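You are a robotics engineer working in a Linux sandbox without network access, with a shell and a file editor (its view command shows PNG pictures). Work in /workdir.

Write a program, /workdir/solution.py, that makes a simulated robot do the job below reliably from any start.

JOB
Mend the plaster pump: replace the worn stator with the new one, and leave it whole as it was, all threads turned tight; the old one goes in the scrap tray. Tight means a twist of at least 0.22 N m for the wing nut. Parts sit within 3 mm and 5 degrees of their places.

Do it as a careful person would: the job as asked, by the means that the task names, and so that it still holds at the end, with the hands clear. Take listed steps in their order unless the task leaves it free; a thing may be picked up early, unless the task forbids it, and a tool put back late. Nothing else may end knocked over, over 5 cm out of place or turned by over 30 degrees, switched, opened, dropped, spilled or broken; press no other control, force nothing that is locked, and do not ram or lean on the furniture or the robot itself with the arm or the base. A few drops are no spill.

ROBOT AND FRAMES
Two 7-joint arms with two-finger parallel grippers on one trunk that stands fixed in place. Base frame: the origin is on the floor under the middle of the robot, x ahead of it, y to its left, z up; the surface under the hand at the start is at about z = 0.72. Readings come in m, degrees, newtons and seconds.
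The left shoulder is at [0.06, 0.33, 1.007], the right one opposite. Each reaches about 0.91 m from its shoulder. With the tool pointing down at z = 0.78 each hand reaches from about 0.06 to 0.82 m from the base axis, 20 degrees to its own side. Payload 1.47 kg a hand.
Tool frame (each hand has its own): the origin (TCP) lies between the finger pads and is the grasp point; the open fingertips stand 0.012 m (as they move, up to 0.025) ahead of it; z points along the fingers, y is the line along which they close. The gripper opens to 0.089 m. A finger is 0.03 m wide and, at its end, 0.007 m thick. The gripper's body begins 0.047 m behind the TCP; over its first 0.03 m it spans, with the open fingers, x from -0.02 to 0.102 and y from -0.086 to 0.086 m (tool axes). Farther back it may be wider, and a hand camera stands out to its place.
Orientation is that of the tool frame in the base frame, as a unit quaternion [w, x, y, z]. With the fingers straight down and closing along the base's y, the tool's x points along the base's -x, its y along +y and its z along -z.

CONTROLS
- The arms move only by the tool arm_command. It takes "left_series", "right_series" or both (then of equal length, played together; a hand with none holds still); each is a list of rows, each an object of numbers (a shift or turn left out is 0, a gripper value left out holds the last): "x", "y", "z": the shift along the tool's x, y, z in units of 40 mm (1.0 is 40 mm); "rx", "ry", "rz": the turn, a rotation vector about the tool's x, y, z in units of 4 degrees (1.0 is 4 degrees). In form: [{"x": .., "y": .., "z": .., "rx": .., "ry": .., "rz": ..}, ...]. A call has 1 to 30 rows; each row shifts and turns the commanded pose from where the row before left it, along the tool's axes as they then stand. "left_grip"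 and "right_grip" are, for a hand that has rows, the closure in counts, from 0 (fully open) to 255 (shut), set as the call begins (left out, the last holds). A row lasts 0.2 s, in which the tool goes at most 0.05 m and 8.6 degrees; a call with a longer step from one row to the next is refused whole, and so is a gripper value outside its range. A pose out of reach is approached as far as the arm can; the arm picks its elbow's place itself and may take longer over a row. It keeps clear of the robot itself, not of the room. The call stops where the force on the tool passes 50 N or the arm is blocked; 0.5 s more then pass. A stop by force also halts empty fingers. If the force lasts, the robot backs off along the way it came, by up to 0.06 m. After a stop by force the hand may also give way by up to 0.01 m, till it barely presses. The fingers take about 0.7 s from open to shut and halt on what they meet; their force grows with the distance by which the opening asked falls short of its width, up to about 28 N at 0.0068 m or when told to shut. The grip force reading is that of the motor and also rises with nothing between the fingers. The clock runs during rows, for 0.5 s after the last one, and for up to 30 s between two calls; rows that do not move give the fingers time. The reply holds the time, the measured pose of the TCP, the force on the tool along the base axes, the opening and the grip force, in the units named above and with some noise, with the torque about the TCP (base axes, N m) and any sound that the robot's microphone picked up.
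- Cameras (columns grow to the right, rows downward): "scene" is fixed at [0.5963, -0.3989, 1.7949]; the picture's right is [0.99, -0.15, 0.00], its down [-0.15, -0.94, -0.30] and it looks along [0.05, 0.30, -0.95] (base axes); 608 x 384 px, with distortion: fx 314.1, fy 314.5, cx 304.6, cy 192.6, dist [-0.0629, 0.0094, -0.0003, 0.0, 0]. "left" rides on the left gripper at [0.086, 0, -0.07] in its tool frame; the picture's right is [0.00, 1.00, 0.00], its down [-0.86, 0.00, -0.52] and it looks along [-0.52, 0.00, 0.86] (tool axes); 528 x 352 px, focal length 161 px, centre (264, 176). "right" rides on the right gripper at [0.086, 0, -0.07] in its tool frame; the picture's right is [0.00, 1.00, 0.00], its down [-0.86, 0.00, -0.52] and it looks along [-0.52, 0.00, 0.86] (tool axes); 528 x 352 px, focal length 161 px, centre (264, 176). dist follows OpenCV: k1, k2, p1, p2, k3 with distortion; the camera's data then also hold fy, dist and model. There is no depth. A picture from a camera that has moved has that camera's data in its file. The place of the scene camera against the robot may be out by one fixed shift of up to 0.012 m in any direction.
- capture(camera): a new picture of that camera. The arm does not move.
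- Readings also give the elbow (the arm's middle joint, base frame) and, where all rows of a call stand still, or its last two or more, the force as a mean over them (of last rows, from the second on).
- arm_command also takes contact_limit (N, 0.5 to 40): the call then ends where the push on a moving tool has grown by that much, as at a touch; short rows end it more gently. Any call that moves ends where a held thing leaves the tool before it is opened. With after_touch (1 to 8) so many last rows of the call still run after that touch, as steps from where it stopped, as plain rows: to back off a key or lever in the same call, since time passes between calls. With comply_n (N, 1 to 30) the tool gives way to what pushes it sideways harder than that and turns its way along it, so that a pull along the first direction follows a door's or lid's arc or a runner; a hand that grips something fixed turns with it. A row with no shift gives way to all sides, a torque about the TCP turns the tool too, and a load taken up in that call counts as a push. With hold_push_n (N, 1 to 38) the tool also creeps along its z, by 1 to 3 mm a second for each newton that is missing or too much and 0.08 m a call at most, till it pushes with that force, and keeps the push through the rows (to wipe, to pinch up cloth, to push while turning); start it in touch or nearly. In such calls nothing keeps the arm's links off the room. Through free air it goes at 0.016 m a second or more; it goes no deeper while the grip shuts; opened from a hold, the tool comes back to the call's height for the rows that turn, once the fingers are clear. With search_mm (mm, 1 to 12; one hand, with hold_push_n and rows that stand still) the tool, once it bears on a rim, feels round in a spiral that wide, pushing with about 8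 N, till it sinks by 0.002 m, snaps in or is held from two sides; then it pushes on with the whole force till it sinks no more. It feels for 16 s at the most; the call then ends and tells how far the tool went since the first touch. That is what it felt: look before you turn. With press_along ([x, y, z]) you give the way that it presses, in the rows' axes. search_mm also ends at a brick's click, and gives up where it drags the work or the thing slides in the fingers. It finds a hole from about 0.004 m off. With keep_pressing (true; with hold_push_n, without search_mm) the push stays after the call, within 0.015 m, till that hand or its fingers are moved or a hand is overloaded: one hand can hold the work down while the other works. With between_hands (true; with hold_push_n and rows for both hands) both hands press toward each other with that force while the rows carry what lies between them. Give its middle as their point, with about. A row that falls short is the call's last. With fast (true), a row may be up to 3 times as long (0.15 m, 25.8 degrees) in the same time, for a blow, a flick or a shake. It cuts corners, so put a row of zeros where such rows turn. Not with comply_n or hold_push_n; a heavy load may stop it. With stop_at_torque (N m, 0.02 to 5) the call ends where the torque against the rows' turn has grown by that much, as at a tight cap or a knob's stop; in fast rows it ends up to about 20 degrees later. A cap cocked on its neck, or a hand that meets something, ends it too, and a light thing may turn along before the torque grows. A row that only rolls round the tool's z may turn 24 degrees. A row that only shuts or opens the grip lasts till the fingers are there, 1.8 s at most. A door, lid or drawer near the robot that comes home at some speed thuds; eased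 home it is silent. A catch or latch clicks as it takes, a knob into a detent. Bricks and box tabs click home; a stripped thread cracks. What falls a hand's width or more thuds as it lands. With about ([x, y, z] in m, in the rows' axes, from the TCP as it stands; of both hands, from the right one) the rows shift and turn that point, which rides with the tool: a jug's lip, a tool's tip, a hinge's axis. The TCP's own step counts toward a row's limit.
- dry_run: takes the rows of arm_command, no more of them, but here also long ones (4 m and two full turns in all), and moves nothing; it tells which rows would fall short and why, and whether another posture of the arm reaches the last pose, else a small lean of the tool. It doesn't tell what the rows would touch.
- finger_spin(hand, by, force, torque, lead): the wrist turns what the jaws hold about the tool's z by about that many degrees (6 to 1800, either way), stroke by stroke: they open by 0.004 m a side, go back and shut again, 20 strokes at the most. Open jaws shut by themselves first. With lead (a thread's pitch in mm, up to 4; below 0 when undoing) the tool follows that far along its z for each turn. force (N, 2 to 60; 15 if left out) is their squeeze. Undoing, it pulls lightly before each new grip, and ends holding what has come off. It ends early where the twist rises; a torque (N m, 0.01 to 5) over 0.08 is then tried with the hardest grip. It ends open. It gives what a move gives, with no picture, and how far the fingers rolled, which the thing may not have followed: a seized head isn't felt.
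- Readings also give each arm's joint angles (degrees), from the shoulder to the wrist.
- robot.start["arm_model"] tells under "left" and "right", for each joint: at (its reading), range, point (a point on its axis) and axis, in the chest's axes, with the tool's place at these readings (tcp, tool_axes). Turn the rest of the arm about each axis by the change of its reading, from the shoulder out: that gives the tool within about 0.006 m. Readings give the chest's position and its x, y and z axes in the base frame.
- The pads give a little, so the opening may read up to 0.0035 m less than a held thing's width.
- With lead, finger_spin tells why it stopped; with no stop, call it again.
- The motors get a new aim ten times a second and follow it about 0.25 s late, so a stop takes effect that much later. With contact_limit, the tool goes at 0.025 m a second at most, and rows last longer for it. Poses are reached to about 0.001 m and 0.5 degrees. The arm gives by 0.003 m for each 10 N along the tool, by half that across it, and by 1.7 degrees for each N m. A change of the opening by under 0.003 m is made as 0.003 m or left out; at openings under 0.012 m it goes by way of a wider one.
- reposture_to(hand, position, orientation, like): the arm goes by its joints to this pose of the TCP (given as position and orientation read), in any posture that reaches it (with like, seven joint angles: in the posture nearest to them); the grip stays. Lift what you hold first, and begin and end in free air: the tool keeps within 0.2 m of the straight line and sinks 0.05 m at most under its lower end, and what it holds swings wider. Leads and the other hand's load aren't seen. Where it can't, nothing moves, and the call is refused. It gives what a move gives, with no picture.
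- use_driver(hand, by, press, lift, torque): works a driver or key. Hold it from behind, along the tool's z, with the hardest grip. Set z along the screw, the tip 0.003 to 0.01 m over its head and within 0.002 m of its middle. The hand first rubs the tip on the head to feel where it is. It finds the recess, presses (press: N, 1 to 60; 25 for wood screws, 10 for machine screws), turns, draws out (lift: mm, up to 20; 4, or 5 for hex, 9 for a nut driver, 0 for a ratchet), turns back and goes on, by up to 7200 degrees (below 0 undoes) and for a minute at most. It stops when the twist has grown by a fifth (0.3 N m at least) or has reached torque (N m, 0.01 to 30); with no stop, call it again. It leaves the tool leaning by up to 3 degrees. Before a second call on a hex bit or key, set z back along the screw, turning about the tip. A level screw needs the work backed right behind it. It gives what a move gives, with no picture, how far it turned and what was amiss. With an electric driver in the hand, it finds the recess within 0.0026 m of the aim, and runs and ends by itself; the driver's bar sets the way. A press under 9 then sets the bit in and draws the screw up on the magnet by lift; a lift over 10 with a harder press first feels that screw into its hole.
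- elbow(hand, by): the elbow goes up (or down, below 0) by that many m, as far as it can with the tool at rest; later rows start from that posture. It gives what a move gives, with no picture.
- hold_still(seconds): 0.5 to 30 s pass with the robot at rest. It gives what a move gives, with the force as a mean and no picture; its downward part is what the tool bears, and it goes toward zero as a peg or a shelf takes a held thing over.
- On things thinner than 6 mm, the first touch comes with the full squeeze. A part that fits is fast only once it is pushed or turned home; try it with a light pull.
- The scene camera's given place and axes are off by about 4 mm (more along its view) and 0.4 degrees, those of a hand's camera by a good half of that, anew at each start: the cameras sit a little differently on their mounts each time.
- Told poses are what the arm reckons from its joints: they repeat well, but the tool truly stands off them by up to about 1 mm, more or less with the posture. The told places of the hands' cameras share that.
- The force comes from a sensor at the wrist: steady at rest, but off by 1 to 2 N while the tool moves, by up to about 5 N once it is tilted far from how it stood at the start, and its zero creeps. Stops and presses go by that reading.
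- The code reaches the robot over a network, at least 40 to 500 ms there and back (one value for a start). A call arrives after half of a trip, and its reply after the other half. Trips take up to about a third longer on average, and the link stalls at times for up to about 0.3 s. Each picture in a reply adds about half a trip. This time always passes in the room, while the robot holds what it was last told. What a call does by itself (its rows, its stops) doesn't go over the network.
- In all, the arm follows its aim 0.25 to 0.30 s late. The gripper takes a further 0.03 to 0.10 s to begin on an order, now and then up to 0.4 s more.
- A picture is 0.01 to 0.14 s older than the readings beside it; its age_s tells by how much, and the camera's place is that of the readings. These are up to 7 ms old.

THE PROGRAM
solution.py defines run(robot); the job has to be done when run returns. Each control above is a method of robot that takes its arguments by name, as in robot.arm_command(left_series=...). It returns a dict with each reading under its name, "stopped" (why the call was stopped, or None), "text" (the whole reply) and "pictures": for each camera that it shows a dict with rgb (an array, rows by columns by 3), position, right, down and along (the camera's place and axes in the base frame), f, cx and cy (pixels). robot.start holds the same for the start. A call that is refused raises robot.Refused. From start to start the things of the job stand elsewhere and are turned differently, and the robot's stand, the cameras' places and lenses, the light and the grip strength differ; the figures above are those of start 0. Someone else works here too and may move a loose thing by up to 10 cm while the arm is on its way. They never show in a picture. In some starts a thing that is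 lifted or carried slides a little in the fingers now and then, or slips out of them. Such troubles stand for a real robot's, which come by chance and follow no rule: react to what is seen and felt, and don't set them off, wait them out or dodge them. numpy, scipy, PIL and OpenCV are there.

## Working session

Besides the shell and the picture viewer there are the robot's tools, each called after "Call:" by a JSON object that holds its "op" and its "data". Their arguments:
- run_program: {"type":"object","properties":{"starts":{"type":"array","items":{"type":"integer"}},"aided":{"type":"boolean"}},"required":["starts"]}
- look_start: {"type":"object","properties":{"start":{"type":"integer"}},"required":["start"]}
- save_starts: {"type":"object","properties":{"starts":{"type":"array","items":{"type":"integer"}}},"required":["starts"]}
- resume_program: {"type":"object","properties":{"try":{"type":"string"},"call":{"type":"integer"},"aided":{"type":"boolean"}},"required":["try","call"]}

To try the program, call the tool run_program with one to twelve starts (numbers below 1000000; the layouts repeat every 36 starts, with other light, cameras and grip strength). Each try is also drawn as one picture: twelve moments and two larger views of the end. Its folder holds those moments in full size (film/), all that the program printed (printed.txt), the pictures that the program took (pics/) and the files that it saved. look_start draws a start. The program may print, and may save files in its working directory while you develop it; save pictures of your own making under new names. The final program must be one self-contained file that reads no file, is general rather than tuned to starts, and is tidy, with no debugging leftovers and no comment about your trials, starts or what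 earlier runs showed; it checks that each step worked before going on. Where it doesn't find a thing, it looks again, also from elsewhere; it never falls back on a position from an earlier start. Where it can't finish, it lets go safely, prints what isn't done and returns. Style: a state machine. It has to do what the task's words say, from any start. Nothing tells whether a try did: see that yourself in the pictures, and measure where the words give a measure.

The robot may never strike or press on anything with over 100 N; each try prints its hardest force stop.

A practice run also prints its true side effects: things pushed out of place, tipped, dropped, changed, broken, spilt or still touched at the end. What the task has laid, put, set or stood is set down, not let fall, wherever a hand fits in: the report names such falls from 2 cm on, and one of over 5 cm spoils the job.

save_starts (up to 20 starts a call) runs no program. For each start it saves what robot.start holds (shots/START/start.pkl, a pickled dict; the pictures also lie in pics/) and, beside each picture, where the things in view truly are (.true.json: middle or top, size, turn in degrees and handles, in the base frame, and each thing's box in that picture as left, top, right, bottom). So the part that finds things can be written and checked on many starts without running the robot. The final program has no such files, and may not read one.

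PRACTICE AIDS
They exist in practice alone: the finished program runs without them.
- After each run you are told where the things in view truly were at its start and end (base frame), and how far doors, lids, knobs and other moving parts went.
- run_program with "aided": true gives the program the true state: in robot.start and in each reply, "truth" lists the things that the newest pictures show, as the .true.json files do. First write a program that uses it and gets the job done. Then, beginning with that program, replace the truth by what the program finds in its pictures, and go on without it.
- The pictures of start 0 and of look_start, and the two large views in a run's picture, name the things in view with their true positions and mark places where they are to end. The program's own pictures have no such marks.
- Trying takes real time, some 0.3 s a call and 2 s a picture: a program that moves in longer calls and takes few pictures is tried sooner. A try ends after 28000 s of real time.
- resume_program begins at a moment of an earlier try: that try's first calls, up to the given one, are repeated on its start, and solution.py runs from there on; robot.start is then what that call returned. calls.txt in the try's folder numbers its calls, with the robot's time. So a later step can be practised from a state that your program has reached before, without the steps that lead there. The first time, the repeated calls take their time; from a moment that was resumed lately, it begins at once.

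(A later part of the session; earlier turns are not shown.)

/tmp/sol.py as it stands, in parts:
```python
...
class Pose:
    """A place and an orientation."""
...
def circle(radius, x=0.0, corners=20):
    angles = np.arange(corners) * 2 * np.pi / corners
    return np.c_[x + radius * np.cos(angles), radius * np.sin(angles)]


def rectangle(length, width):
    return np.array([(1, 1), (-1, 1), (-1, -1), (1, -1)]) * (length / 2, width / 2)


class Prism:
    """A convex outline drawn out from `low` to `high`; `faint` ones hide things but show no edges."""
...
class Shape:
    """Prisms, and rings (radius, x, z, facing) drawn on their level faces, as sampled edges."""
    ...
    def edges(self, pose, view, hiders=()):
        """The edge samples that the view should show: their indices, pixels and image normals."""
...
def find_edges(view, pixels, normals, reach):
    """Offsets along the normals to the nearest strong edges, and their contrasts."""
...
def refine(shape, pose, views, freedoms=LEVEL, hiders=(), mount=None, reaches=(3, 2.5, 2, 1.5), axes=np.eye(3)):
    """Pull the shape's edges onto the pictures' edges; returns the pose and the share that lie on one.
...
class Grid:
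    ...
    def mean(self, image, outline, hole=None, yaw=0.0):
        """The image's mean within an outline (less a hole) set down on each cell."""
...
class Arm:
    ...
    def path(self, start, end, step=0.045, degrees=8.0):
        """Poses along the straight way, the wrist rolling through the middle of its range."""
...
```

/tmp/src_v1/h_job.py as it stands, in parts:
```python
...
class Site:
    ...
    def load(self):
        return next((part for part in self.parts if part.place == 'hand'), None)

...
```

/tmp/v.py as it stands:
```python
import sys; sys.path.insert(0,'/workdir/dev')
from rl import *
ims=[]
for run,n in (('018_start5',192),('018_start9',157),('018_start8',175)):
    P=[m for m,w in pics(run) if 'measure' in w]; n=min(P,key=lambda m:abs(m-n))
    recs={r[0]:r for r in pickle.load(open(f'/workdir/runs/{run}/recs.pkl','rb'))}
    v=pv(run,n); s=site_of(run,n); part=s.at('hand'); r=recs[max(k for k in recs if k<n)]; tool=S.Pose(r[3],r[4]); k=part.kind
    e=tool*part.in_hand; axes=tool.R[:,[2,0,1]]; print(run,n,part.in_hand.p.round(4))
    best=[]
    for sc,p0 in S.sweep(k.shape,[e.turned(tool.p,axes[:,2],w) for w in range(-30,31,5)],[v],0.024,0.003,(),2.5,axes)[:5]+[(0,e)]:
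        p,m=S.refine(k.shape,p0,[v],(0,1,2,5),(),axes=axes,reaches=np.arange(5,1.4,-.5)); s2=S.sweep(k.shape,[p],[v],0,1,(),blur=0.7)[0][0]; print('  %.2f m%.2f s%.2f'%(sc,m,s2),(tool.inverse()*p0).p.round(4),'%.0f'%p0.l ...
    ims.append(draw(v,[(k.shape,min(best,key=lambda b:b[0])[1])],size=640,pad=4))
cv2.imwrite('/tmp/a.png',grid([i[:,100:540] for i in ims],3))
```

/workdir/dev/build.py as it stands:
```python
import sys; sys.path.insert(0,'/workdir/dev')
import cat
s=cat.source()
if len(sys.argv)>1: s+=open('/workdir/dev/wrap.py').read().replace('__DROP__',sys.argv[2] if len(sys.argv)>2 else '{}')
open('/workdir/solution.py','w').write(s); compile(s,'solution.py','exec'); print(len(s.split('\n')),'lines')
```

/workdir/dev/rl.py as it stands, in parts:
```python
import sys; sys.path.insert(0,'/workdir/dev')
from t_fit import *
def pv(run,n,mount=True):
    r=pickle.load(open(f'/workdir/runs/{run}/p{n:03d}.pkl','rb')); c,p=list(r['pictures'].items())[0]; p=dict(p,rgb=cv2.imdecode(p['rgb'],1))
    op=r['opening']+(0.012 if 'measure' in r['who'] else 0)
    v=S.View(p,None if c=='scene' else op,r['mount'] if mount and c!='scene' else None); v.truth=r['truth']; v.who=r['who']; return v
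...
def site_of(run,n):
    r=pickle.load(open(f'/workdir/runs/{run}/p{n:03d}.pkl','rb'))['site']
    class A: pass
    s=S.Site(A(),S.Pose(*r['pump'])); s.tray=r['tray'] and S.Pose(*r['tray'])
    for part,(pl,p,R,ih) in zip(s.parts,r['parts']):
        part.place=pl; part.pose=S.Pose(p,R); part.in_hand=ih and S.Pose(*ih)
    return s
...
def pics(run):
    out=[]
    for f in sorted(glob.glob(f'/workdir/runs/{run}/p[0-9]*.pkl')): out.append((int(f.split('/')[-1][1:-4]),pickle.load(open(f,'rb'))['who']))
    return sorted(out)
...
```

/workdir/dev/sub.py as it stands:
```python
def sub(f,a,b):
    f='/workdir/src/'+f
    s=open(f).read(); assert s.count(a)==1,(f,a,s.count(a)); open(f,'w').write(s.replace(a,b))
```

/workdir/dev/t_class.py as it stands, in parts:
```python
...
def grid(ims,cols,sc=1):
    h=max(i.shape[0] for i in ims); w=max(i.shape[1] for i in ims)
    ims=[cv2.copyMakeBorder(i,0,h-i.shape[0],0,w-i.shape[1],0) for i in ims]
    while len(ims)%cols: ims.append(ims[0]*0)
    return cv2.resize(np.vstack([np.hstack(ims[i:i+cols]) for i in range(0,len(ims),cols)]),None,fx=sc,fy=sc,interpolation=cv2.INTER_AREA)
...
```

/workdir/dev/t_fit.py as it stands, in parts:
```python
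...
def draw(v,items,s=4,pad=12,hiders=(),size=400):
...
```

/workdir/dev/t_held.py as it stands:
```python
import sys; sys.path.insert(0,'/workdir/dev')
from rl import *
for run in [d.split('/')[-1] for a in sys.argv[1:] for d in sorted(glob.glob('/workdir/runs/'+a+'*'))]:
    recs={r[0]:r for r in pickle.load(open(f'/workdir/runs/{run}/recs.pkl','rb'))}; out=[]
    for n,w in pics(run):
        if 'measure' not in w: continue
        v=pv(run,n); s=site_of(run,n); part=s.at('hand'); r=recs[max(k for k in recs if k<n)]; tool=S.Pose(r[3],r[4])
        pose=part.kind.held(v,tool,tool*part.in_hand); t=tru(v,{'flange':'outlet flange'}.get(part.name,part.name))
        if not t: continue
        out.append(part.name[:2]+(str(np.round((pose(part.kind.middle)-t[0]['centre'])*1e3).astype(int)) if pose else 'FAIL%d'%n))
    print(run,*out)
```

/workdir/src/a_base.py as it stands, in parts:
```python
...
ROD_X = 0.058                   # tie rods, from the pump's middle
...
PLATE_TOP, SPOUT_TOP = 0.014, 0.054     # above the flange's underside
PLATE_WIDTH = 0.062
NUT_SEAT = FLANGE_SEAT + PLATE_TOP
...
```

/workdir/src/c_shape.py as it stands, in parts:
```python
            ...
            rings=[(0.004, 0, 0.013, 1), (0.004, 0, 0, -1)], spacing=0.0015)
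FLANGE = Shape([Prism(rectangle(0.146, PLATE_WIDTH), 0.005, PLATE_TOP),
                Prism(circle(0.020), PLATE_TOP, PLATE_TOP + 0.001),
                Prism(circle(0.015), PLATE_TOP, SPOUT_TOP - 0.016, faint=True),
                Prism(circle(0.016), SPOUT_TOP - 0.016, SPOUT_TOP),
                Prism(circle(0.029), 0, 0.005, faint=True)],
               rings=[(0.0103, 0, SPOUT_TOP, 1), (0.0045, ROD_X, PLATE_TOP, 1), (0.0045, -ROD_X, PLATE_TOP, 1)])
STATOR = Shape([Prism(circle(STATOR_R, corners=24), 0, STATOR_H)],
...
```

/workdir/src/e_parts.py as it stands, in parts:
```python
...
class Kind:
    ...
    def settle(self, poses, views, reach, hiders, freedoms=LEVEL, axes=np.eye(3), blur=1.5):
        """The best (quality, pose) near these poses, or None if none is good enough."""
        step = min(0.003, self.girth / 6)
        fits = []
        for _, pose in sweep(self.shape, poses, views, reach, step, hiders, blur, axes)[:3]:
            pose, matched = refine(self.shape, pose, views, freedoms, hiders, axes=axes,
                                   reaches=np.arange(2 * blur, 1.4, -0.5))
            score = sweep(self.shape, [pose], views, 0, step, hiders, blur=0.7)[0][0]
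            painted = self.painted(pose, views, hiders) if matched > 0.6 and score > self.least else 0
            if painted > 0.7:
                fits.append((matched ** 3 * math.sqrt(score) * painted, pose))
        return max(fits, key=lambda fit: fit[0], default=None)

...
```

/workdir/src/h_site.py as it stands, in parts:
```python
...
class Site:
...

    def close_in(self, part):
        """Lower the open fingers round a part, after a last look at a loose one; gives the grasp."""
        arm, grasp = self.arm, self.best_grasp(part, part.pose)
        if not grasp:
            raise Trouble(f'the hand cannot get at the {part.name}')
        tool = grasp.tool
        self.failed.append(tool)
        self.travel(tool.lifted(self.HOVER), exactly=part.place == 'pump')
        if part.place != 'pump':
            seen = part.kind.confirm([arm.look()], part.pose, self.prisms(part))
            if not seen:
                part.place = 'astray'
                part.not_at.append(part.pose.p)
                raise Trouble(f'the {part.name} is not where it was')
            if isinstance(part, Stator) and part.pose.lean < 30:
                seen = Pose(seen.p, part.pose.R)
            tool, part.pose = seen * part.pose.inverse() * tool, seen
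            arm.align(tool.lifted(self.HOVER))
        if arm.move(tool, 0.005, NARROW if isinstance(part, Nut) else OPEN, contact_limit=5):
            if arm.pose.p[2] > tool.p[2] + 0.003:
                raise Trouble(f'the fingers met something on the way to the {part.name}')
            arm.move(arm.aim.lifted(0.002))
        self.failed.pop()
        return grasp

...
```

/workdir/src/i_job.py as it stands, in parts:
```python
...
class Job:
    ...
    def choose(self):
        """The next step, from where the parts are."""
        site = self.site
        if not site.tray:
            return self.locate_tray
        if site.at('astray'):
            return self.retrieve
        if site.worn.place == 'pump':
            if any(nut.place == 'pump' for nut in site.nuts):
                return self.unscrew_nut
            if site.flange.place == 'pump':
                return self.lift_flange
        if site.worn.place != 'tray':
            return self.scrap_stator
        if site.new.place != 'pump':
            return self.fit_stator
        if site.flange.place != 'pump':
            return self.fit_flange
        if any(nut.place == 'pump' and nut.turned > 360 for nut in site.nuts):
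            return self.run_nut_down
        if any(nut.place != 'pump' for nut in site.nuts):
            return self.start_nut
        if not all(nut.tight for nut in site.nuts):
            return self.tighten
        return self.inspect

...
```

View /tmp/a.png

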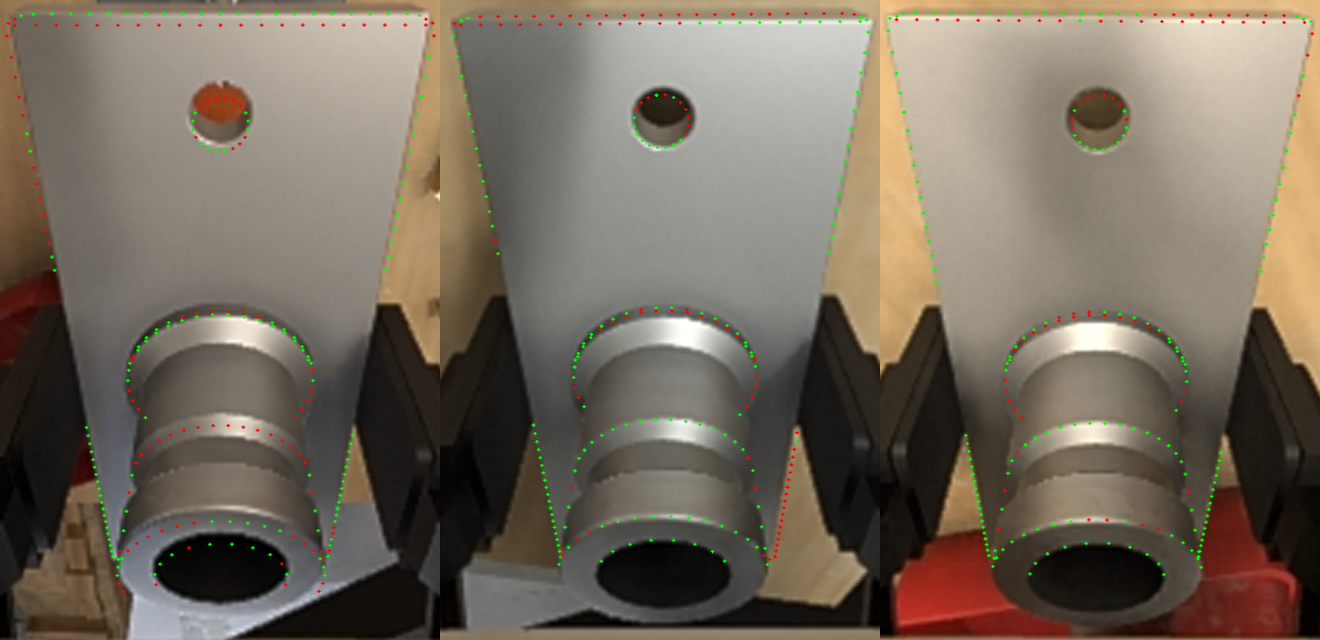

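```bash
cd /workdir && cat > dev/fit_flange.py <<'EOF'
import sys; sys.path.insert(0,'/workdir/dev')
from rl import *
P0=dict(L=0.146,W=0.062,low=0.005,hole=0.0052,foot=0.020,footz=0.0155,cone=0.0148,conez=0.020,mid=0.016,midz=0.038,top=0.016,topz=0.054,bore=0.0103)
def shape(q):
    T=S.PLATE_TOP
    return S.Shape([S.Prism(S.rectangle(q['L'],q['W']),q['low'],T),S.Prism(S.circle(0.014),T,q['topz']-0.001,faint=True),S.Prism(S.circle(q['top']),q['topz']-0.004,q['topz'],faint=True)],
      rings=[(q['bore'],0,q['topz'],1),(q['top'],0,q['topz'],1),(q['hole'],S.ROD_X,T,1),(q['hole'],-S.ROD_X,T,1),(q['foot'],0,q['footz'],1),(q['cone'],0,q['conez'],1),(q['mid'],0,q['midz'],1)])
D=[]
for run in [d.split('/')[-1] for d in sorted(glob.glob('/workdir/runs/018*'))]:
    recs={r[0]:r for r in pickle.load(open(f'/workdir/runs/{run}/recs.pkl','rb'))}
    for n,w in pics(run):
        if w.startswith('fit_flange') and 'close_in' in w:
            v=pv(run,n); s=site_of(run,n); D.append([v,s.flange.pose,S.LEVEL,np.eye(3)])
        if w.startswith('lift_flange/pick/measure'):
            v=pv(run,n); s=site_of(run,n); r=recs[max(k for k in recs if k<n)]; tool=S.Pose(r[3],r[4]); D.append([v,tool*s.flange.in_hand,(0,1,2,5),np.eye(3)])
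def cost(q,upd=False):
    sh=shape(q); c=[]
    for d in D:
        p,m=S.refine(sh,d[1],[d[0]],d[2],axes=d[3],reaches=(4,3,2,1.5) if upd else (2,))
        if upd: d[1]=p
        i,px,n=sh.edges(p,d[0]); o,ct=S.find_edges(d[0],px,n,2); c.append(np.mean(np.minimum(ct/0.15,1)*np.exp(-0.5*(o/0.7)**2)))
    return np.mean(c)
q=dict(P0); print(len(D),cost(q,True))
for step in (0.0006,0.0003):
    for k in q:
        r=[(cost(dict(q,**{k:q[k]+d*step*(2 if k[-1] in 'zLWw' else 1)})),d) for d in (-2,-1,0,1,2)]
        q[k]+=max(r)[1]*step*(2 if k[-1] in 'zLWw' else 1)
    print(cost(q,True),{k:round(v,4) for k,v in q.items()})
sh=shape(q); cv2.imwrite('/tmp/a.png',grid([draw(d[0],[(sh,d[1])],size=520,pad=4) for d in D[:6]],3))
EOF
time python3 dev/fit_flange.py
```

```text
17 0.7044672054615845
0.7759625524094084 {'L': 0.146, 'W': 0.062, 'low': 0.0038, 'hole': 0.0052, 'foot': 0.0206, 'footz': 0.0131, 'cone': 0.0136, 'conez': 0.0224, 'mid': 0.016, 'midz': 0.038, 'top': 0.016, 'topz': 0.054, 'bore': 0.0103}
0.7891668449104564 {'L': 0.146, 'W': 0.0614, 'low': 0.0044, 'hole': 0.0052, 'foot': 0.0212, 'footz': 0.0137, 'cone': 0.0136, 'conez': 0.0236, 'mid': 0.016, 'midz': 0.038, 'top': 0.016, 'topz': 0.054, 'bore': 0.0103}
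real	0m8.205s
user	0m8.313s
sys	0m0.108s
```

View /tmp/a.png

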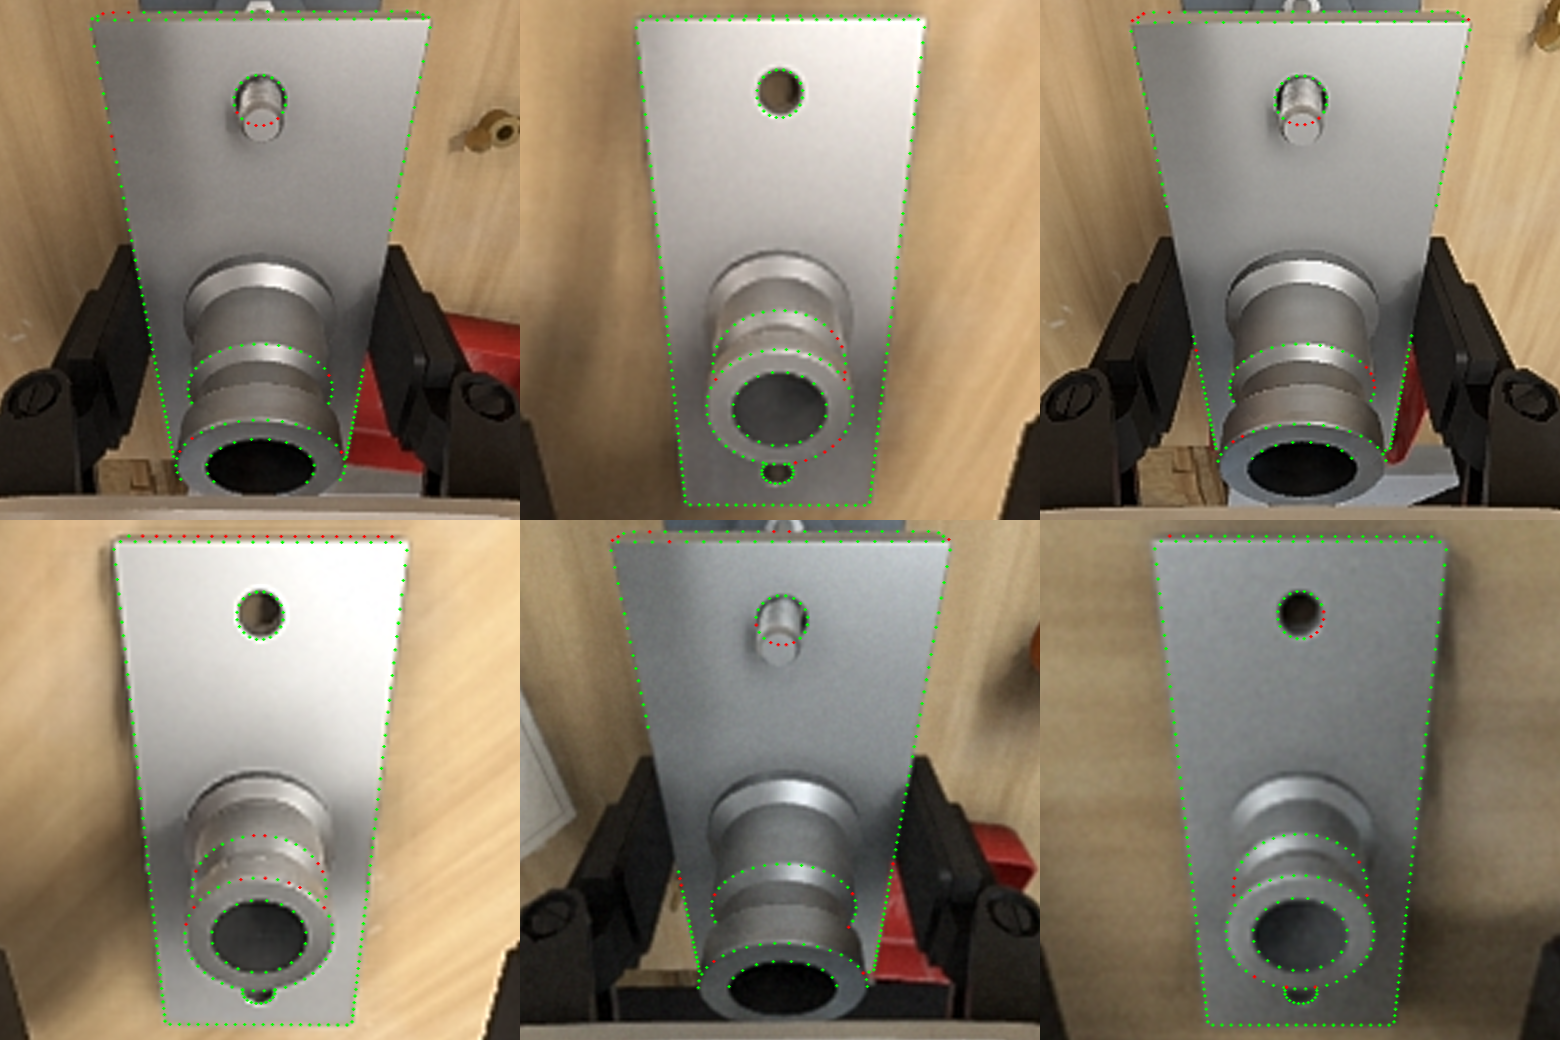

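```bash
cd /workdir && cat > /tmp/e.py <<'EOF'
import sys,re; sys.path.insert(0,'/workdir/dev')
from sub import sub
sub('c_shape.py',"Prism(circle(0.020), PLATE_TOP, PLATE_TOP + 0.001)","Prism(circle(0.020), PLATE_TOP, PLATE_TOP + 0.003, faint=True)")
sub('c_shape.py',"(0.0045, ROD_X, PLATE_TOP, 1), (0.0045, -ROD_X, PLATE_TOP, 1)","(0.0052, ROD_X, PLATE_TOP, 1), (0.0052, -ROD_X, PLATE_TOP, 1)")
sub('c_shape.py',"PLATE_WIDTH), 0.005, PLATE_TOP)","PLATE_WIDTH), 0.0045, PLATE_TOP)")
sub('c_shape.py',"Prism(circle(0.029), 0, 0.005, faint=True)","Prism(circle(0.029), 0, 0.0045, faint=True)")
sub('a_base.py',"PLATE_WIDTH = 0.062","PLATE_WIDTH = 0.0616")
sub('e_parts.py','matched ** 3 * math.sqrt(score) * painted','matched ** 2 * score * painted')
EOF
python3 /tmp/e.py; python3 /tmp/v.py;  python3 dev/t_held.py 018| cut -c1-200; python3 dev/build.py dev "{'wing nut':0.5,'new stator':0.7,'worn stator':0.5,'flange':0.5}"
```

```text
018_start5 192 [-0.0005 -0.0008  0.0229]
  0.31 m0.94 s0.61 [-0.0005 -0.0008  0.0259] 0 [ 0.0004 -0.001   0.0254] 1
  0.28 m0.94 s0.59 [-0.0025 -0.0008  0.0258] 5 [ 0.0004 -0.001   0.0254] 1
  0.27 m0.72 s0.46 [-0.0014 -0.0008  0.0194] 10 [-0.0016 -0.0009  0.02  ] 9
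  0.26 m0.94 s0.61 [ 0.0015 -0.0008  0.0288] 5 [ 0.0004 -0.001   0.0253] 1
  0.21 m0.95 s0.61 [ 0.0065 -0.0008  0.0286] 10 [ 0.0005 -0.001   0.0253] 1
  0.00 m0.77 s0.55 [-0.0005 -0.0008  0.0229] 0 [-0.0006 -0.001   0.0256] 1
018_start9 156 [0.0003 0.0004 0.0229]
  0.28 m0.90 s0.55 [0.0003 0.0004 0.0229] 0 [0.0013 0.0001 0.022 ] 1
  0.23 m0.90 s0.54 [-0.0017  0.0004  0.0228] 5 [0.0012 0.0001 0.022 ] 1
  0.23 m0.90 s0.55 [0.0023 0.0004 0.0258] 5 [0.0013 0.0001 0.0221] 1
  0.21 m0.75 s0.55 [-0.0007  0.0004  0.0166] 10 [0.001  0.0001 0.0217] 1
  0.18 m0.34 s0.17 [0.0111 0.0004 0.0454] 20 [0.0113 0.0002 0.046 ] 21
  0.00 m0.90 s0.55 [0.0003 0.0004 0.0229] 0 [0.0013 0.0001 0.022 ] 1
018_start8 175 [ 0.0009 -0.0006  0.0231]
  0.23 m0.90 s0.56 [ 0.0009 -0.0006  0.0231] 0 [0.0013 0.0012 0.0223] 1
  0.20 m0.90 s0.56 [ 0.0029 -0.0006  0.0259] 5 [0.0013 0.0011 0.0223] 1
  0.20 m0.46 s0.28 [-0.0011 -0.0006  0.0321] 5 [-0.0012  0.0003  0.0309] 6
  0.16 m0.46 s0.27 [-0.0031 -0.0006  0.0319] 10 [-0.002   0.0011  0.0315] 9
  0.15 m0.90 s0.56 [ 0.0049 -0.0006  0.0286] 10 [0.0013 0.0012 0.0223] 1
  0.00 m0.90 s0.56 [ 0.0009 -0.0006  0.0231] 0 [0.0013 0.0012 0.0223] 1
018_start0 fl[ 0 -1  1] fl[1 0 1] wo[1 0 1] ne[ 1 -1  1] ne[ 1 -1  1] fl[ 1 -1  1] fl[ 0 -1  1]
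018_start1 fl[1 0 1] fl[0 0 0] wo[1 1 1] ne[0 0 1] ne[1 1 1] ne[1 0 1] fl[0 1 0] fl[1 0 1]
018_start3 fl[ 1 -2  1] fl[ 1 -1  0] wo[ 2 -2  1] ne[ 1 -2  1] ne[ 2 -2  2] fl[ 1 -1  1] fl[ 2 -1  1]
018_start4 fl[ 0 -1  1] fl[0 0 2] wo[1 0 2] ne[0 1 2] ne[ 0 -1  2] fl[0 0 1] fl[0 0 0]
018_start5 fl[0 2 1] fl[-1  2  1] wo[-1  2  1] ne[0 2 1] ne[-1  2  1] fl[-1  1  1] fl[0 2 1] fl[0 2 1] fl[0 2 1] fl[0 2 1]
018_start7 fl[0 0 0] fl[0 0 1] wo[0 0 1] ne[ 0 -1  2] ne[ 1 -1  2] fl[0 0 1] fl[ 0 -1  1]
018_start8 fl[-2  0  1] fl[-1 -1  0] wo[0 0 1] ne[-1  0  1] ne[-1  0  1] fl[-1 -1  1] fl[-1  0  1]
018_start9 fl[ 1 -2  1] fl[ 1 -1  2] wo[2 0 1] ne[ 0 -1  0] ne[ 0 -1  1] fl[ 1 -1  1] fl[ 1 -1  0]
1599 lines
```

Call:
{"op": "run_program", "data": {"starts": [10,11,12,13,14,15,16,17], "aided": true}}

```text
start 10: the program ran to its end; ended at 603 s after 252 calls; force stops 1, the hardest at 53 N; side effects: gang socket cover was pushed out of place; picture: runs/019_start10/film.png
truly, at the start (base frame, m): new stator middle [0.655, -0.388, 0.77], turned -46.0 degrees; outlet flange middle [0.658, -0.212, 0.869], turned -45.0 degrees; wing nut middle [0.617, -0.171, 0.867], turned -45.0 degrees; wing nut middle [0.699, -0.253, 0.867], turned -45.0 degrees; worn stator middle [0.658, -0.212, 0.796], turned -45.0 degrees; worm scrap top [0.522, -0.064, 0.724], turned -43.0 degrees; scrap tray middle [0.522, -0.064, 0.737], turned -43.0 degrees
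truly, at the end (base frame, m): new stator middle [0.658, -0.211, 0.796], turned -60.0 degrees; outlet flange middle [0.46, -0.441, 0.747], turned 4.0 degrees; wing nut middle [0.552, -0.283, 0.731], turned -120.0 degrees; wing nut middle [0.463, -0.228, 0.731], turned 30.0 degrees; worn stator middle [0.523, -0.059, 0.774], turned 15.0 degrees; worm scrap top [0.522, -0.064, 0.724], turned -43.0 degrees; scrap tray middle [0.522, -0.064, 0.737], turned -43.0 degrees; switch rocker middle [0.888, -0.378, 0.727], turned -45.0 degrees; socket cover middle [0.879, -0.471, 0.727], turned -47.0 degrees; caulking gun trigger middle [0.405, 0.545, 0.845], turned to -0.0 degrees (shut 0.0, open 24.0); wall box middle [0.925, -0.523, 0.743], turned -28.0 degrees; caulking gun middle [0.465, 0.521, 0.846], turned -45.0 degrees
truly, parts that move: caulking gun trigger turns from 0 (shut) to 24 (open) degrees: -0 at the start, -0 to -0 on the way, -0 at the end
[124 t355] inject new stator 5 15
[124 t363] fit_stator: the part slipped out of the fingers
[194 t506] inject flange 13 16
[194 t515] fit_flange: the part slipped out of the fingers
[210 t543] fit_flange: the hand cannot get at the flange
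[212 t549] fit_flange: the hand cannot get at the flange
[214 t552] fit_flange: the hand cannot get at the flange
[216 t555] fit_flange: the hand cannot get at the flange
[218 t558] fit_flange: the hand cannot get at the flange
[220 t562] fit_flange: the hand cannot get at the flange
[222 t565] fit_flange: the hand cannot get at the flange
[224 t568] fit_flange: the hand cannot get at the flange
[226 t571] fit_flange: the hand cannot get at the flange
[228 t573] fit_flange: the hand cannot get at the flange
[230 t576] fit_flange: the hand cannot get at the flange
[232 t579] fit_flange: the hand cannot get at the flange
[234 t581] fit_flange: the hand cannot get at the flange
[236 t584] fit_flange: the hand cannot get at the flange
[238 t587] fit_flange: the hand cannot get at the flange
[240 t589] fit_flange: the hand cannot get at the flange
[242 t592] fit_flange: the hand cannot get at the flange
[244 t594] fit_flange: the hand cannot get at the flange
[244 t594] not done: flange on, nuts tight
[246 t603] give_up: the arm was stopped (stopped in row 30 (right hand): the force on the tool passed its limit at 53 N (the readings are from after the stop); the commanded pose is now the measured one)
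calls 246 pics 39 clock 603.0 real 836

start 11: the program ran to its end; ended at 1817 s after 1071 calls; force stops 0; side effects: none; picture: runs/019_start11/film.png
truly, at the start (base frame, m): new stator middle [0.753, 0.363, 0.77], turned 8.0 degrees; outlet flange middle [0.615, 0.315, 0.869], turned 0.0 degrees; wing nut middle [0.557, 0.315, 0.867], turned 0.0 degrees; wing nut middle [0.673, 0.315, 0.867], turned 0.0 degrees; worn stator middle [0.615, 0.315, 0.796], turned 0.0 degrees; worm scrap top [0.417, 0.371, 0.724], turned -21.0 degrees; scrap tray middle [0.417, 0.371, 0.737], turned -21.0 degrees
truly, at the end (base frame, m): new stator middle [0.859, 0.27, 0.744], turned -48.0 degrees; outlet flange middle [0.48, 0.151, 0.756], turned -26.0 degrees; wing nut middle [0.613, 0.192, 0.731], turned -60.0 degrees; worn stator middle [0.415, 0.37, 0.774], turned 1.0 degrees; worm scrap top [0.417, 0.371, 0.724], turned -21.0 degrees; scrap tray middle [0.417, 0.371, 0.737], turned -21.0 degrees
[79 t240] inject wing nut 15 30
[79 t248] unscrew_nut: the part slipped out of the fingers
[91 t277] retrieve: the wing nut is not where it was
[103 t304] retrieve: the wing nut is not where it was
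[157 t414] retrieve: the wing nut is not where it was
[169 t442] retrieve: the wing nut is not where it was
[237 t569] inject new stator 9 14
[237 t577] fit_stator: the part slipped out of the fingers
[302 t674] retrieve: the new stator is not to be found
[360 t760] retrieve: the new stator is not to be found
[418 t846] retrieve: the new stator is not to be found
[476 t932] retrieve: the new stator is not to be found
[534 t1017] retrieve: the new stator is not to be found
[592 t1104] retrieve: the new stator is not to be found
[650 t1191] retrieve: the new stator is not to be found
[708 t1279] retrieve: the new stator is not to be found
[766 t1366] retrieve: the new stator is not to be found
[824 t1454] retrieve: the new stator is not to be found
[882 t1542] retrieve: the new stator is not to be found
[947 t1640] retrieve: the new stator is not to be found
[1005 t1726] retrieve: the new stator is not to be found
[1063 t1812] retrieve: the new stator is not to be found
[1063 t1812] not done: new stator fitted, flange on, nuts tight
calls 1065 pics 396 clock 1816.7 real 2516

start 12: the program ran to its end; ended at 2000 s after 1156 calls; force stops 0; side effects: worm worn was dropped, not set down; picture: runs/019_start12/film.png
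truly, at the start (base frame, m): new stator middle [0.729, -0.296, 0.77], turned 105.0 degrees; outlet flange middle [0.658, -0.141, 0.869], turned -45.0 degrees; wing nut middle [0.617, -0.1, 0.867], turned -45.0 degrees; wing nut middle [0.699, -0.182, 0.867], turned -45.0 degrees; worn stator middle [0.658, -0.141, 0.796], turned -45.0 degrees; worm scrap top [0.523, -0.006, 0.724], turned -53.0 degrees; scrap tray middle [0.523, -0.006, 0.737], turned -53.0 degrees
truly, at the end (base frame, m): new stator middle [0.729, -0.296, 0.77], turned 105.0 degrees; outlet flange middle [0.622, -0.388, 0.747], turned -30.0 degrees; wing nut middle [0.522, -0.19, 0.731], turned 25.0 degrees; wing nut middle [0.588, -0.248, 0.731], turned -120.0 degrees; worn stator middle [0.539, 0.078, 0.766], turned -16.0 degrees; worm scrap top [0.53, 0.015, 0.724], turned -53.0 degrees; scrap tray middle [0.53, 0.015, 0.737], turned -53.0 degrees; pump leaflet middle [0.868, 0.029, 0.853], turned -63.0 degrees; switch rocker middle [0.888, -0.307, 0.727], turned -45.0 degrees; socket cover middle [0.824, -0.371, 0.727], turned -45.0 degrees; caulking gun trigger middle [0.405, 0.616, 0.845], turned to -0.0 degrees (shut 0.0, open 24.0)
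truly, parts that move: caulking gun trigger turns from 0 (shut) to 24 (open) degrees: -0 at the start, -0 to -0 on the way, -0 at the end
[44 t123] inject wing nut 13 30
[44 t132] unscrew_nut: the part slipped out of the fingers
[111 t309] inject worn stator 14 17
[111 t316] scrap_stator: the part slipped out of the fingers
[169 t409] retrieve: the worn stator is not to be found
[227 t501] retrieve: the worn stator is not to be found
[285 t594] retrieve: the worn stator is not to be found
[343 t689] retrieve: the worn stator is not to be found
[401 t782] retrieve: the worn stator is not to be found
[452 t864] retrieve: the worn stator is not to be found
[510 t956] retrieve: the worn stator is not to be found
[568 t1049] retrieve: the worn stator is not to be found
[626 t1144] retrieve: the worn stator is not to be found
[684 t1239] retrieve: the worn stator is not to be found
[742 t1332] retrieve: the worn stator is not to be found
[800 t1428] retrieve: the worn stator is not to be found
[858 t1523] retrieve: the worn stator is not to be found
[916 t1618] retrieve: the worn stator is not to be found
[974 t1712] retrieve: the worn stator is not to be found
[1032 t1807] retrieve: the worn stator is not to be found
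[1090 t1900] retrieve: the worn stator is not to be found
[1148 t1995] retrieve: the worn stator is not to be found
[1148 t1995] not done: worn stator in the tray, new stator fitted, flange on, nuts tight
calls 1150 pics 440 clock 1999.9 real 2685

start 13: the program ran to its end; ended at 2119 s after 1077 calls; force stops 0; side effects: none; picture: runs/019_start13/film.png
truly, at the start (base frame, m): new stator middle [0.785, -0.295, 0.77], turned -63.0 degrees; outlet flange middle [0.658, -0.141, 0.869], turned -45.0 degrees; wing nut middle [0.617, -0.1, 0.867], turned -45.0 degrees; wing nut middle [0.699, -0.182, 0.867], turned -45.0 degrees; worn stator middle [0.658, -0.141, 0.796], turned -45.0 degrees; worm scrap top [0.482, -0.04, 0.724], turned -46.0 degrees; scrap tray middle [0.482, -0.04, 0.737], turned -46.0 degrees
truly, at the end (base frame, m): new stator middle [0.657, -0.141, 0.796], turned -96.0 degrees; outlet flange middle [0.488, -0.296, 0.744], turned -152.0 degrees; wing nut middle [0.606, -0.265, 0.731], turned -90.0 degrees; wing nut middle [0.534, -0.195, 0.731], turned -141.0 degrees; worn stator middle [0.483, -0.037, 0.774], turned 15.0 degrees; worm scrap top [0.482, -0.04, 0.724], turned -46.0 degrees; scrap tray middle [0.482, -0.04, 0.737], turned -46.0 degrees; caulking gun trigger middle [0.405, 0.616, 0.845], turned to -0.0 degrees (shut 0.0, open 24.0)
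truly, parts that move: caulking gun trigger turns from 0 (shut) to 24 (open) degrees: -0 at the start, -0 to -0 on the way, -0 at the end
[81 t249] inject wing nut 23 30
[81 t259] unscrew_nut: the part slipped out of the fingers
[107 t320] retrieve: the wing nut is not where it was
[202 t517] inject flange 7 16
[202 t526] fit_flange: the part slipped out of the fingers
[253 t619] retrieve: the flange is not to be found
[304 t712] retrieve: the flange is not to be found
[355 t804] retrieve: the flange is not to be found
[406 t896] retrieve: the flange is not to be found
[457 t987] retrieve: the flange is not to be found
[508 t1079] retrieve: the flange is not to be found
[559 t1174] retrieve: the flange is not to be found
[610 t1266] retrieve: the flange is not to be found
[661 t1361] retrieve: the flange is not to be found
[712 t1456] retrieve: the flange is not to be found
[763 t1551] retrieve: the flange is not to be found
[814 t1644] retrieve: the flange is not to be found
[865 t1736] retrieve: the flange is not to be found
[916 t1829] retrieve: the flange is not to be found
[967 t1923] retrieve: the flange is not to be found
[1018 t2018] retrieve: the flange is not to be found
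[1069 t2113] retrieve: the flange is not to be found
[1069 t2113] not done: flange on, nuts tight
calls 1071 pics 394 clock 2118.9 real 2889

start 14: the program ran to its end; ended at 2076 s after 1023 calls; force stops 0; side effects: none; picture: runs/019_start14/film.png
truly, at the start (base frame, m): new stator middle [0.7, 0.457, 0.77], turned 108.0 degrees; outlet flange middle [0.565, 0.415, 0.869], turned 0.0 degrees; wing nut middle [0.507, 0.415, 0.867], turned 0.0 degrees; wing nut middle [0.623, 0.415, 0.867], turned 0.0 degrees; worn stator middle [0.565, 0.415, 0.796], turned 0.0 degrees; worm scrap top [0.374, 0.348, 0.724], turned 16.0 degrees; scrap tray middle [0.374, 0.348, 0.737], turned 16.0 degrees; pump leaflet middle [0.62, 0.686, 0.853], turned 14.0 degrees
truly, at the end (base frame, m): new stator middle [0.7, 0.457, 0.77], turned 108.0 degrees; outlet flange middle [0.582, 0.336, 0.747], turned 4.0 degrees; wing nut middle [0.553, 0.166, 0.728], turned 127.0 degrees; wing nut middle [0.696, 0.279, 0.731], turned -44.0 degrees; worn stator middle [0.565, 0.416, 0.796], turned 1.0 degrees; worm scrap top [0.374, 0.348, 0.724], turned 16.0 degrees; scrap tray middle [0.374, 0.348, 0.737], turned 16.0 degrees
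[80 t254] inject wing nut 7 26
[80 t262] unscrew_nut: the part slipped out of the fingers
[97 t299] inject flange 4 16
[97 t306] lift_flange: the part slipped out of the fingers
[148 t401] retrieve: the flange is not to be found
[199 t496] retrieve: the flange is not to be found
[250 t592] retrieve: the flange is not to be found
[301 t691] retrieve: the flange is not to be found
[352 t789] retrieve: the flange is not to be found
[403 t886] retrieve: the flange is not to be found
[454 t982] retrieve: the flange is not to be found
[505 t1080] retrieve: the flange is not to be found
[556 t1178] retrieve: the flange is not to be found
[607 t1277] retrieve: the flange is not to be found
[658 t1376] retrieve: the flange is not to be found
[709 t1476] retrieve: the flange is not to be found
[760 t1576] retrieve: the flange is not to be found
[811 t1674] retrieve: the flange is not to be found
[862 t1773] retrieve: the flange is not to be found
[913 t1871] retrieve: the flange is not to be found
[964 t1969] retrieve: the flange is not to be found
[1015 t2069] retrieve: the flange is not to be found
[1015 t2069] not done: worn stator in the tray, new stator fitted, flange on, nuts tight
calls 1017 pics 388 clock 2075.5 real 2741

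start 15: the program ran to its end; ended at 1589 s after 906 calls; force stops 0; side effects: none; picture: runs/019_start15/film.png
truly, at the start (base frame, m): new stator middle [0.724, 0.404, 0.77], turned 77.0 degrees; outlet flange middle [0.565, 0.415, 0.869], turned 0.0 degrees; wing nut middle [0.507, 0.415, 0.867], turned 0.0 degrees; wing nut middle [0.623, 0.415, 0.867], turned 0.0 degrees; worn stator middle [0.565, 0.415, 0.796], turned 0.0 degrees; worm scrap top [0.375, 0.338, 0.724], turned -2.0 degrees; pump leaflet middle [0.506, 0.709, 0.853], turned 20.0 degrees; scrap tray middle [0.375, 0.338, 0.737], turned -2.0 degrees
truly, at the end (base frame, m): new stator middle [0.724, 0.404, 0.77], turned 77.0 degrees; outlet flange middle [0.689, 0.151, 0.744], turned -4.0 degrees; wing nut middle [0.567, 0.292, 0.731], turned -60.0 degrees; wing nut middle [0.551, 0.489, 0.731], turned -149.0 degrees; worn stator middle [0.565, 0.415, 0.796], turned 1.0 degrees; worm scrap top [0.375, 0.338, 0.724], turned -2.0 degrees; scrap tray middle [0.375, 0.338, 0.737], turned -2.0 degrees
[80 t226] inject wing nut 12 18
[80 t234] unscrew_nut: the part slipped out of the fingers
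[91 t260] retrieve: the wing nut is not where it was
[107 t287] retrieve: the hand cannot get at the wing nut
[172 t406] retrieve: the wing nut is not to be found
[195 t449] retrieve: the hand cannot get at the wing nut
[232 t517] retrieve: the hand cannot get at the wing nut
[241 t532] retrieve: the hand cannot get at the wing nut
[286 t626] inject flange 11 16
[286 t633] lift_flange: the part slipped out of the fingers
[337 t710] retrieve: the flange is not to be found
[388 t790] retrieve: the flange is not to be found
[439 t867] retrieve: the flange is not to be found
[490 t943] retrieve: the flange is not to be found
[541 t1022] retrieve: the flange is not to be found
[592 t1101] retrieve: the flange is not to be found
[643 t1180] retrieve: the flange is not to be found
[694 t1260] retrieve: the flange is not to be found
[745 t1342] retrieve: the flange is not to be found
[796 t1423] retrieve: the flange is not to be found
[847 t1503] retrieve: the flange is not to be found
[898 t1584] retrieve: the flange is not to be found
[898 t1584] not done: worn stator in the tray, new stator fitted, flange on, nuts tight
calls 900 pics 338 clock 1588.6 real 2276

start 16: the program ran to its end; ended at 789 s after 397 calls; force stops 0; side effects: none; picture: runs/019_start16/film.png
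truly, at the start (base frame, m): new stator middle [0.785, -0.323, 0.77], turned -31.0 degrees; outlet flange middle [0.658, -0.212, 0.869], turned -45.0 degrees; wing nut middle [0.617, -0.171, 0.867], turned -45.0 degrees; wing nut middle [0.699, -0.253, 0.867], turned -45.0 degrees; worn stator middle [0.658, -0.212, 0.796], turned -45.0 degrees; worm scrap top [0.566, -0.028, 0.724], turned -56.0 degrees; scrap tray middle [0.566, -0.028, 0.737], turned -56.0 degrees
truly, at the end (base frame, m): new stator middle [0.785, -0.323, 0.77], turned -31.0 degrees; outlet flange middle [0.482, -0.212, 0.747], turned -60.0 degrees; wing nut middle [0.609, -0.27, 0.731], turned -7.0 degrees; wing nut middle [0.586, -0.352, 0.731], turned -30.0 degrees; worn stator middle [0.553, -0.001, 0.749], turned -64.0 degrees; worm scrap top [0.561, -0.019, 0.724], turned -56.0 degrees; scrap tray middle [0.561, -0.019, 0.737], turned -56.0 degrees; pump leaflet middle [0.819, 0.063, 0.853], turned -50.0 degrees; caulking gun trigger middle [0.405, 0.545, 0.845], turned to -0.0 degrees (shut 0.0, open 24.0); caulking gun middle [0.465, 0.521, 0.846], turned -45.0 degrees
truly, parts that move: caulking gun trigger turns from 0 (shut) to 24 (open) degrees: -0 at the start, -0 to -0 on the way, -0 at the end
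[44 t122] inject wing nut 19 30
[44 t132] unscrew_nut: the part slipped out of the fingers
[110 t304] inject worn stator 9 17
[110 t311] scrap_stator: the part slipped out of the fingers
[168 t402] retrieve: the worn stator is not to be found
[246 t535] scrap_stator: the worn stator is not where it was
[264 t566] scrap_stator: the worn stator is not where it was
[278 t593] scrap_stator: the fingers met something on the way to the worn stator
[285 t604] scrap_stator: the fingers met something on the way to the worn stator
[289 t609] scrap_stator: the worn stator is not where it was
[303 t637] scrap_stator: the fingers met something on the way to the worn stator
[310 t647] scrap_stator: the fingers met something on the way to the worn stator
[314 t653] scrap_stator: the worn stator is not where it was
[328 t679] scrap_stator: the fingers met something on the way to the worn stator
[335 t690] scrap_stator: the fingers met something on the way to the worn stator
[339 t695] scrap_stator: the worn stator is not where it was
[353 t723] scrap_stator: the fingers met something on the way to the worn stator
[360 t734] scrap_stator: the fingers met something on the way to the worn stator
[364 t739] scrap_stator: the worn stator is not where it was
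[378 t768] scrap_stator: the fingers met something on the way to the worn stator
[385 t779] scrap_stator: the fingers met something on the way to the worn stator
[389 t784] scrap_stator: the worn stator is not where it was
[389 t784] not done: worn stator in the tray, new stator fitted, flange on, nuts tight
calls 391 pics 101 clock 788.5 real 1159

start 17: the program ran to its end; ended at 1796 s after 777 calls; force stops 0; side effects: none; picture: runs/019_start17/film.png
truly, at the start (base frame, m): new stator middle [0.749, -0.405, 0.77], turned -128.0 degrees; outlet flange middle [0.658, -0.212, 0.869], turned -45.0 degrees; wing nut middle [0.617, -0.171, 0.867], turned -45.0 degrees; wing nut middle [0.699, -0.253, 0.867], turned -45.0 degrees; worn stator middle [0.658, -0.212, 0.796], turned -45.0 degrees; worm scrap top [0.451, -0.168, 0.724], turned -74.0 degrees; scrap tray middle [0.451, -0.168, 0.737], turned -74.0 degrees
truly, at the end (base frame, m): new stator middle [0.749, -0.405, 0.77], turned -128.0 degrees; outlet flange middle [0.658, -0.212, 0.869], turned -45.0 degrees; wing nut middle [0.604, -0.322, 0.731], turned -78.0 degrees; wing nut middle [0.66, -0.208, 0.907], turned 102.0 degrees; worn stator middle [0.658, -0.212, 0.796], turned -45.0 degrees; worm scrap top [0.451, -0.168, 0.724], turned -74.0 degrees; scrap tray middle [0.451, -0.168, 0.737], turned -74.0 degrees; caulking gun middle [0.465, 0.521, 0.846], turned -45.0 degrees
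truly, parts that move: caulking gun trigger turns from 0 (shut) to 24 (open) degrees: -0 at the start, -0 to -0 on the way, -0 at the end
[44 t131] inject wing nut 27 30
[44 t142] unscrew_nut: the part slipped out of the fingers
[84 t267] inject wing nut 5 17
[84 t274] unscrew_nut: the part slipped out of the fingers
[107 t319] retrieve: the hand cannot get at the wing nut
[116 t338] retrieve: the hand cannot get at the wing nut
[167 t444] retrieve: the hand cannot get at the wing nut
[239 t605] retrieve: the wing nut is not to be found
[311 t768] retrieve: the wing nut is not to be found
[320 t788] retrieve: the hand cannot get at the wing nut
[366 t898] retrieve: the wing nut is not where it was
[391 t950] retrieve: the wing nut is not where it was
[435 t1041] retrieve: the hand cannot get at the wing nut
[472 t1125] retrieve: the hand cannot get at the wing nut
[530 t1257] retrieve: the wing nut is not to be found
[602 t1425] retrieve: the wing nut is not to be found
[634 t1501] retrieve: the wing nut is not where it was
[645 t1524] retrieve: the wing nut is not where it was
[691 t1621] retrieve: the wing nut is not where it was
[703 t1644] retrieve: the wing nut is not where it was
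[718 t1679] retrieve: the fingers did not close on the part
[769 t1788] retrieve: the wing nut is not to be found
[769 t1788] not done: worn stator in the tray, new stator fitted, nuts tight
calls 771 pics 286 clock 1796.3 real 2501
```

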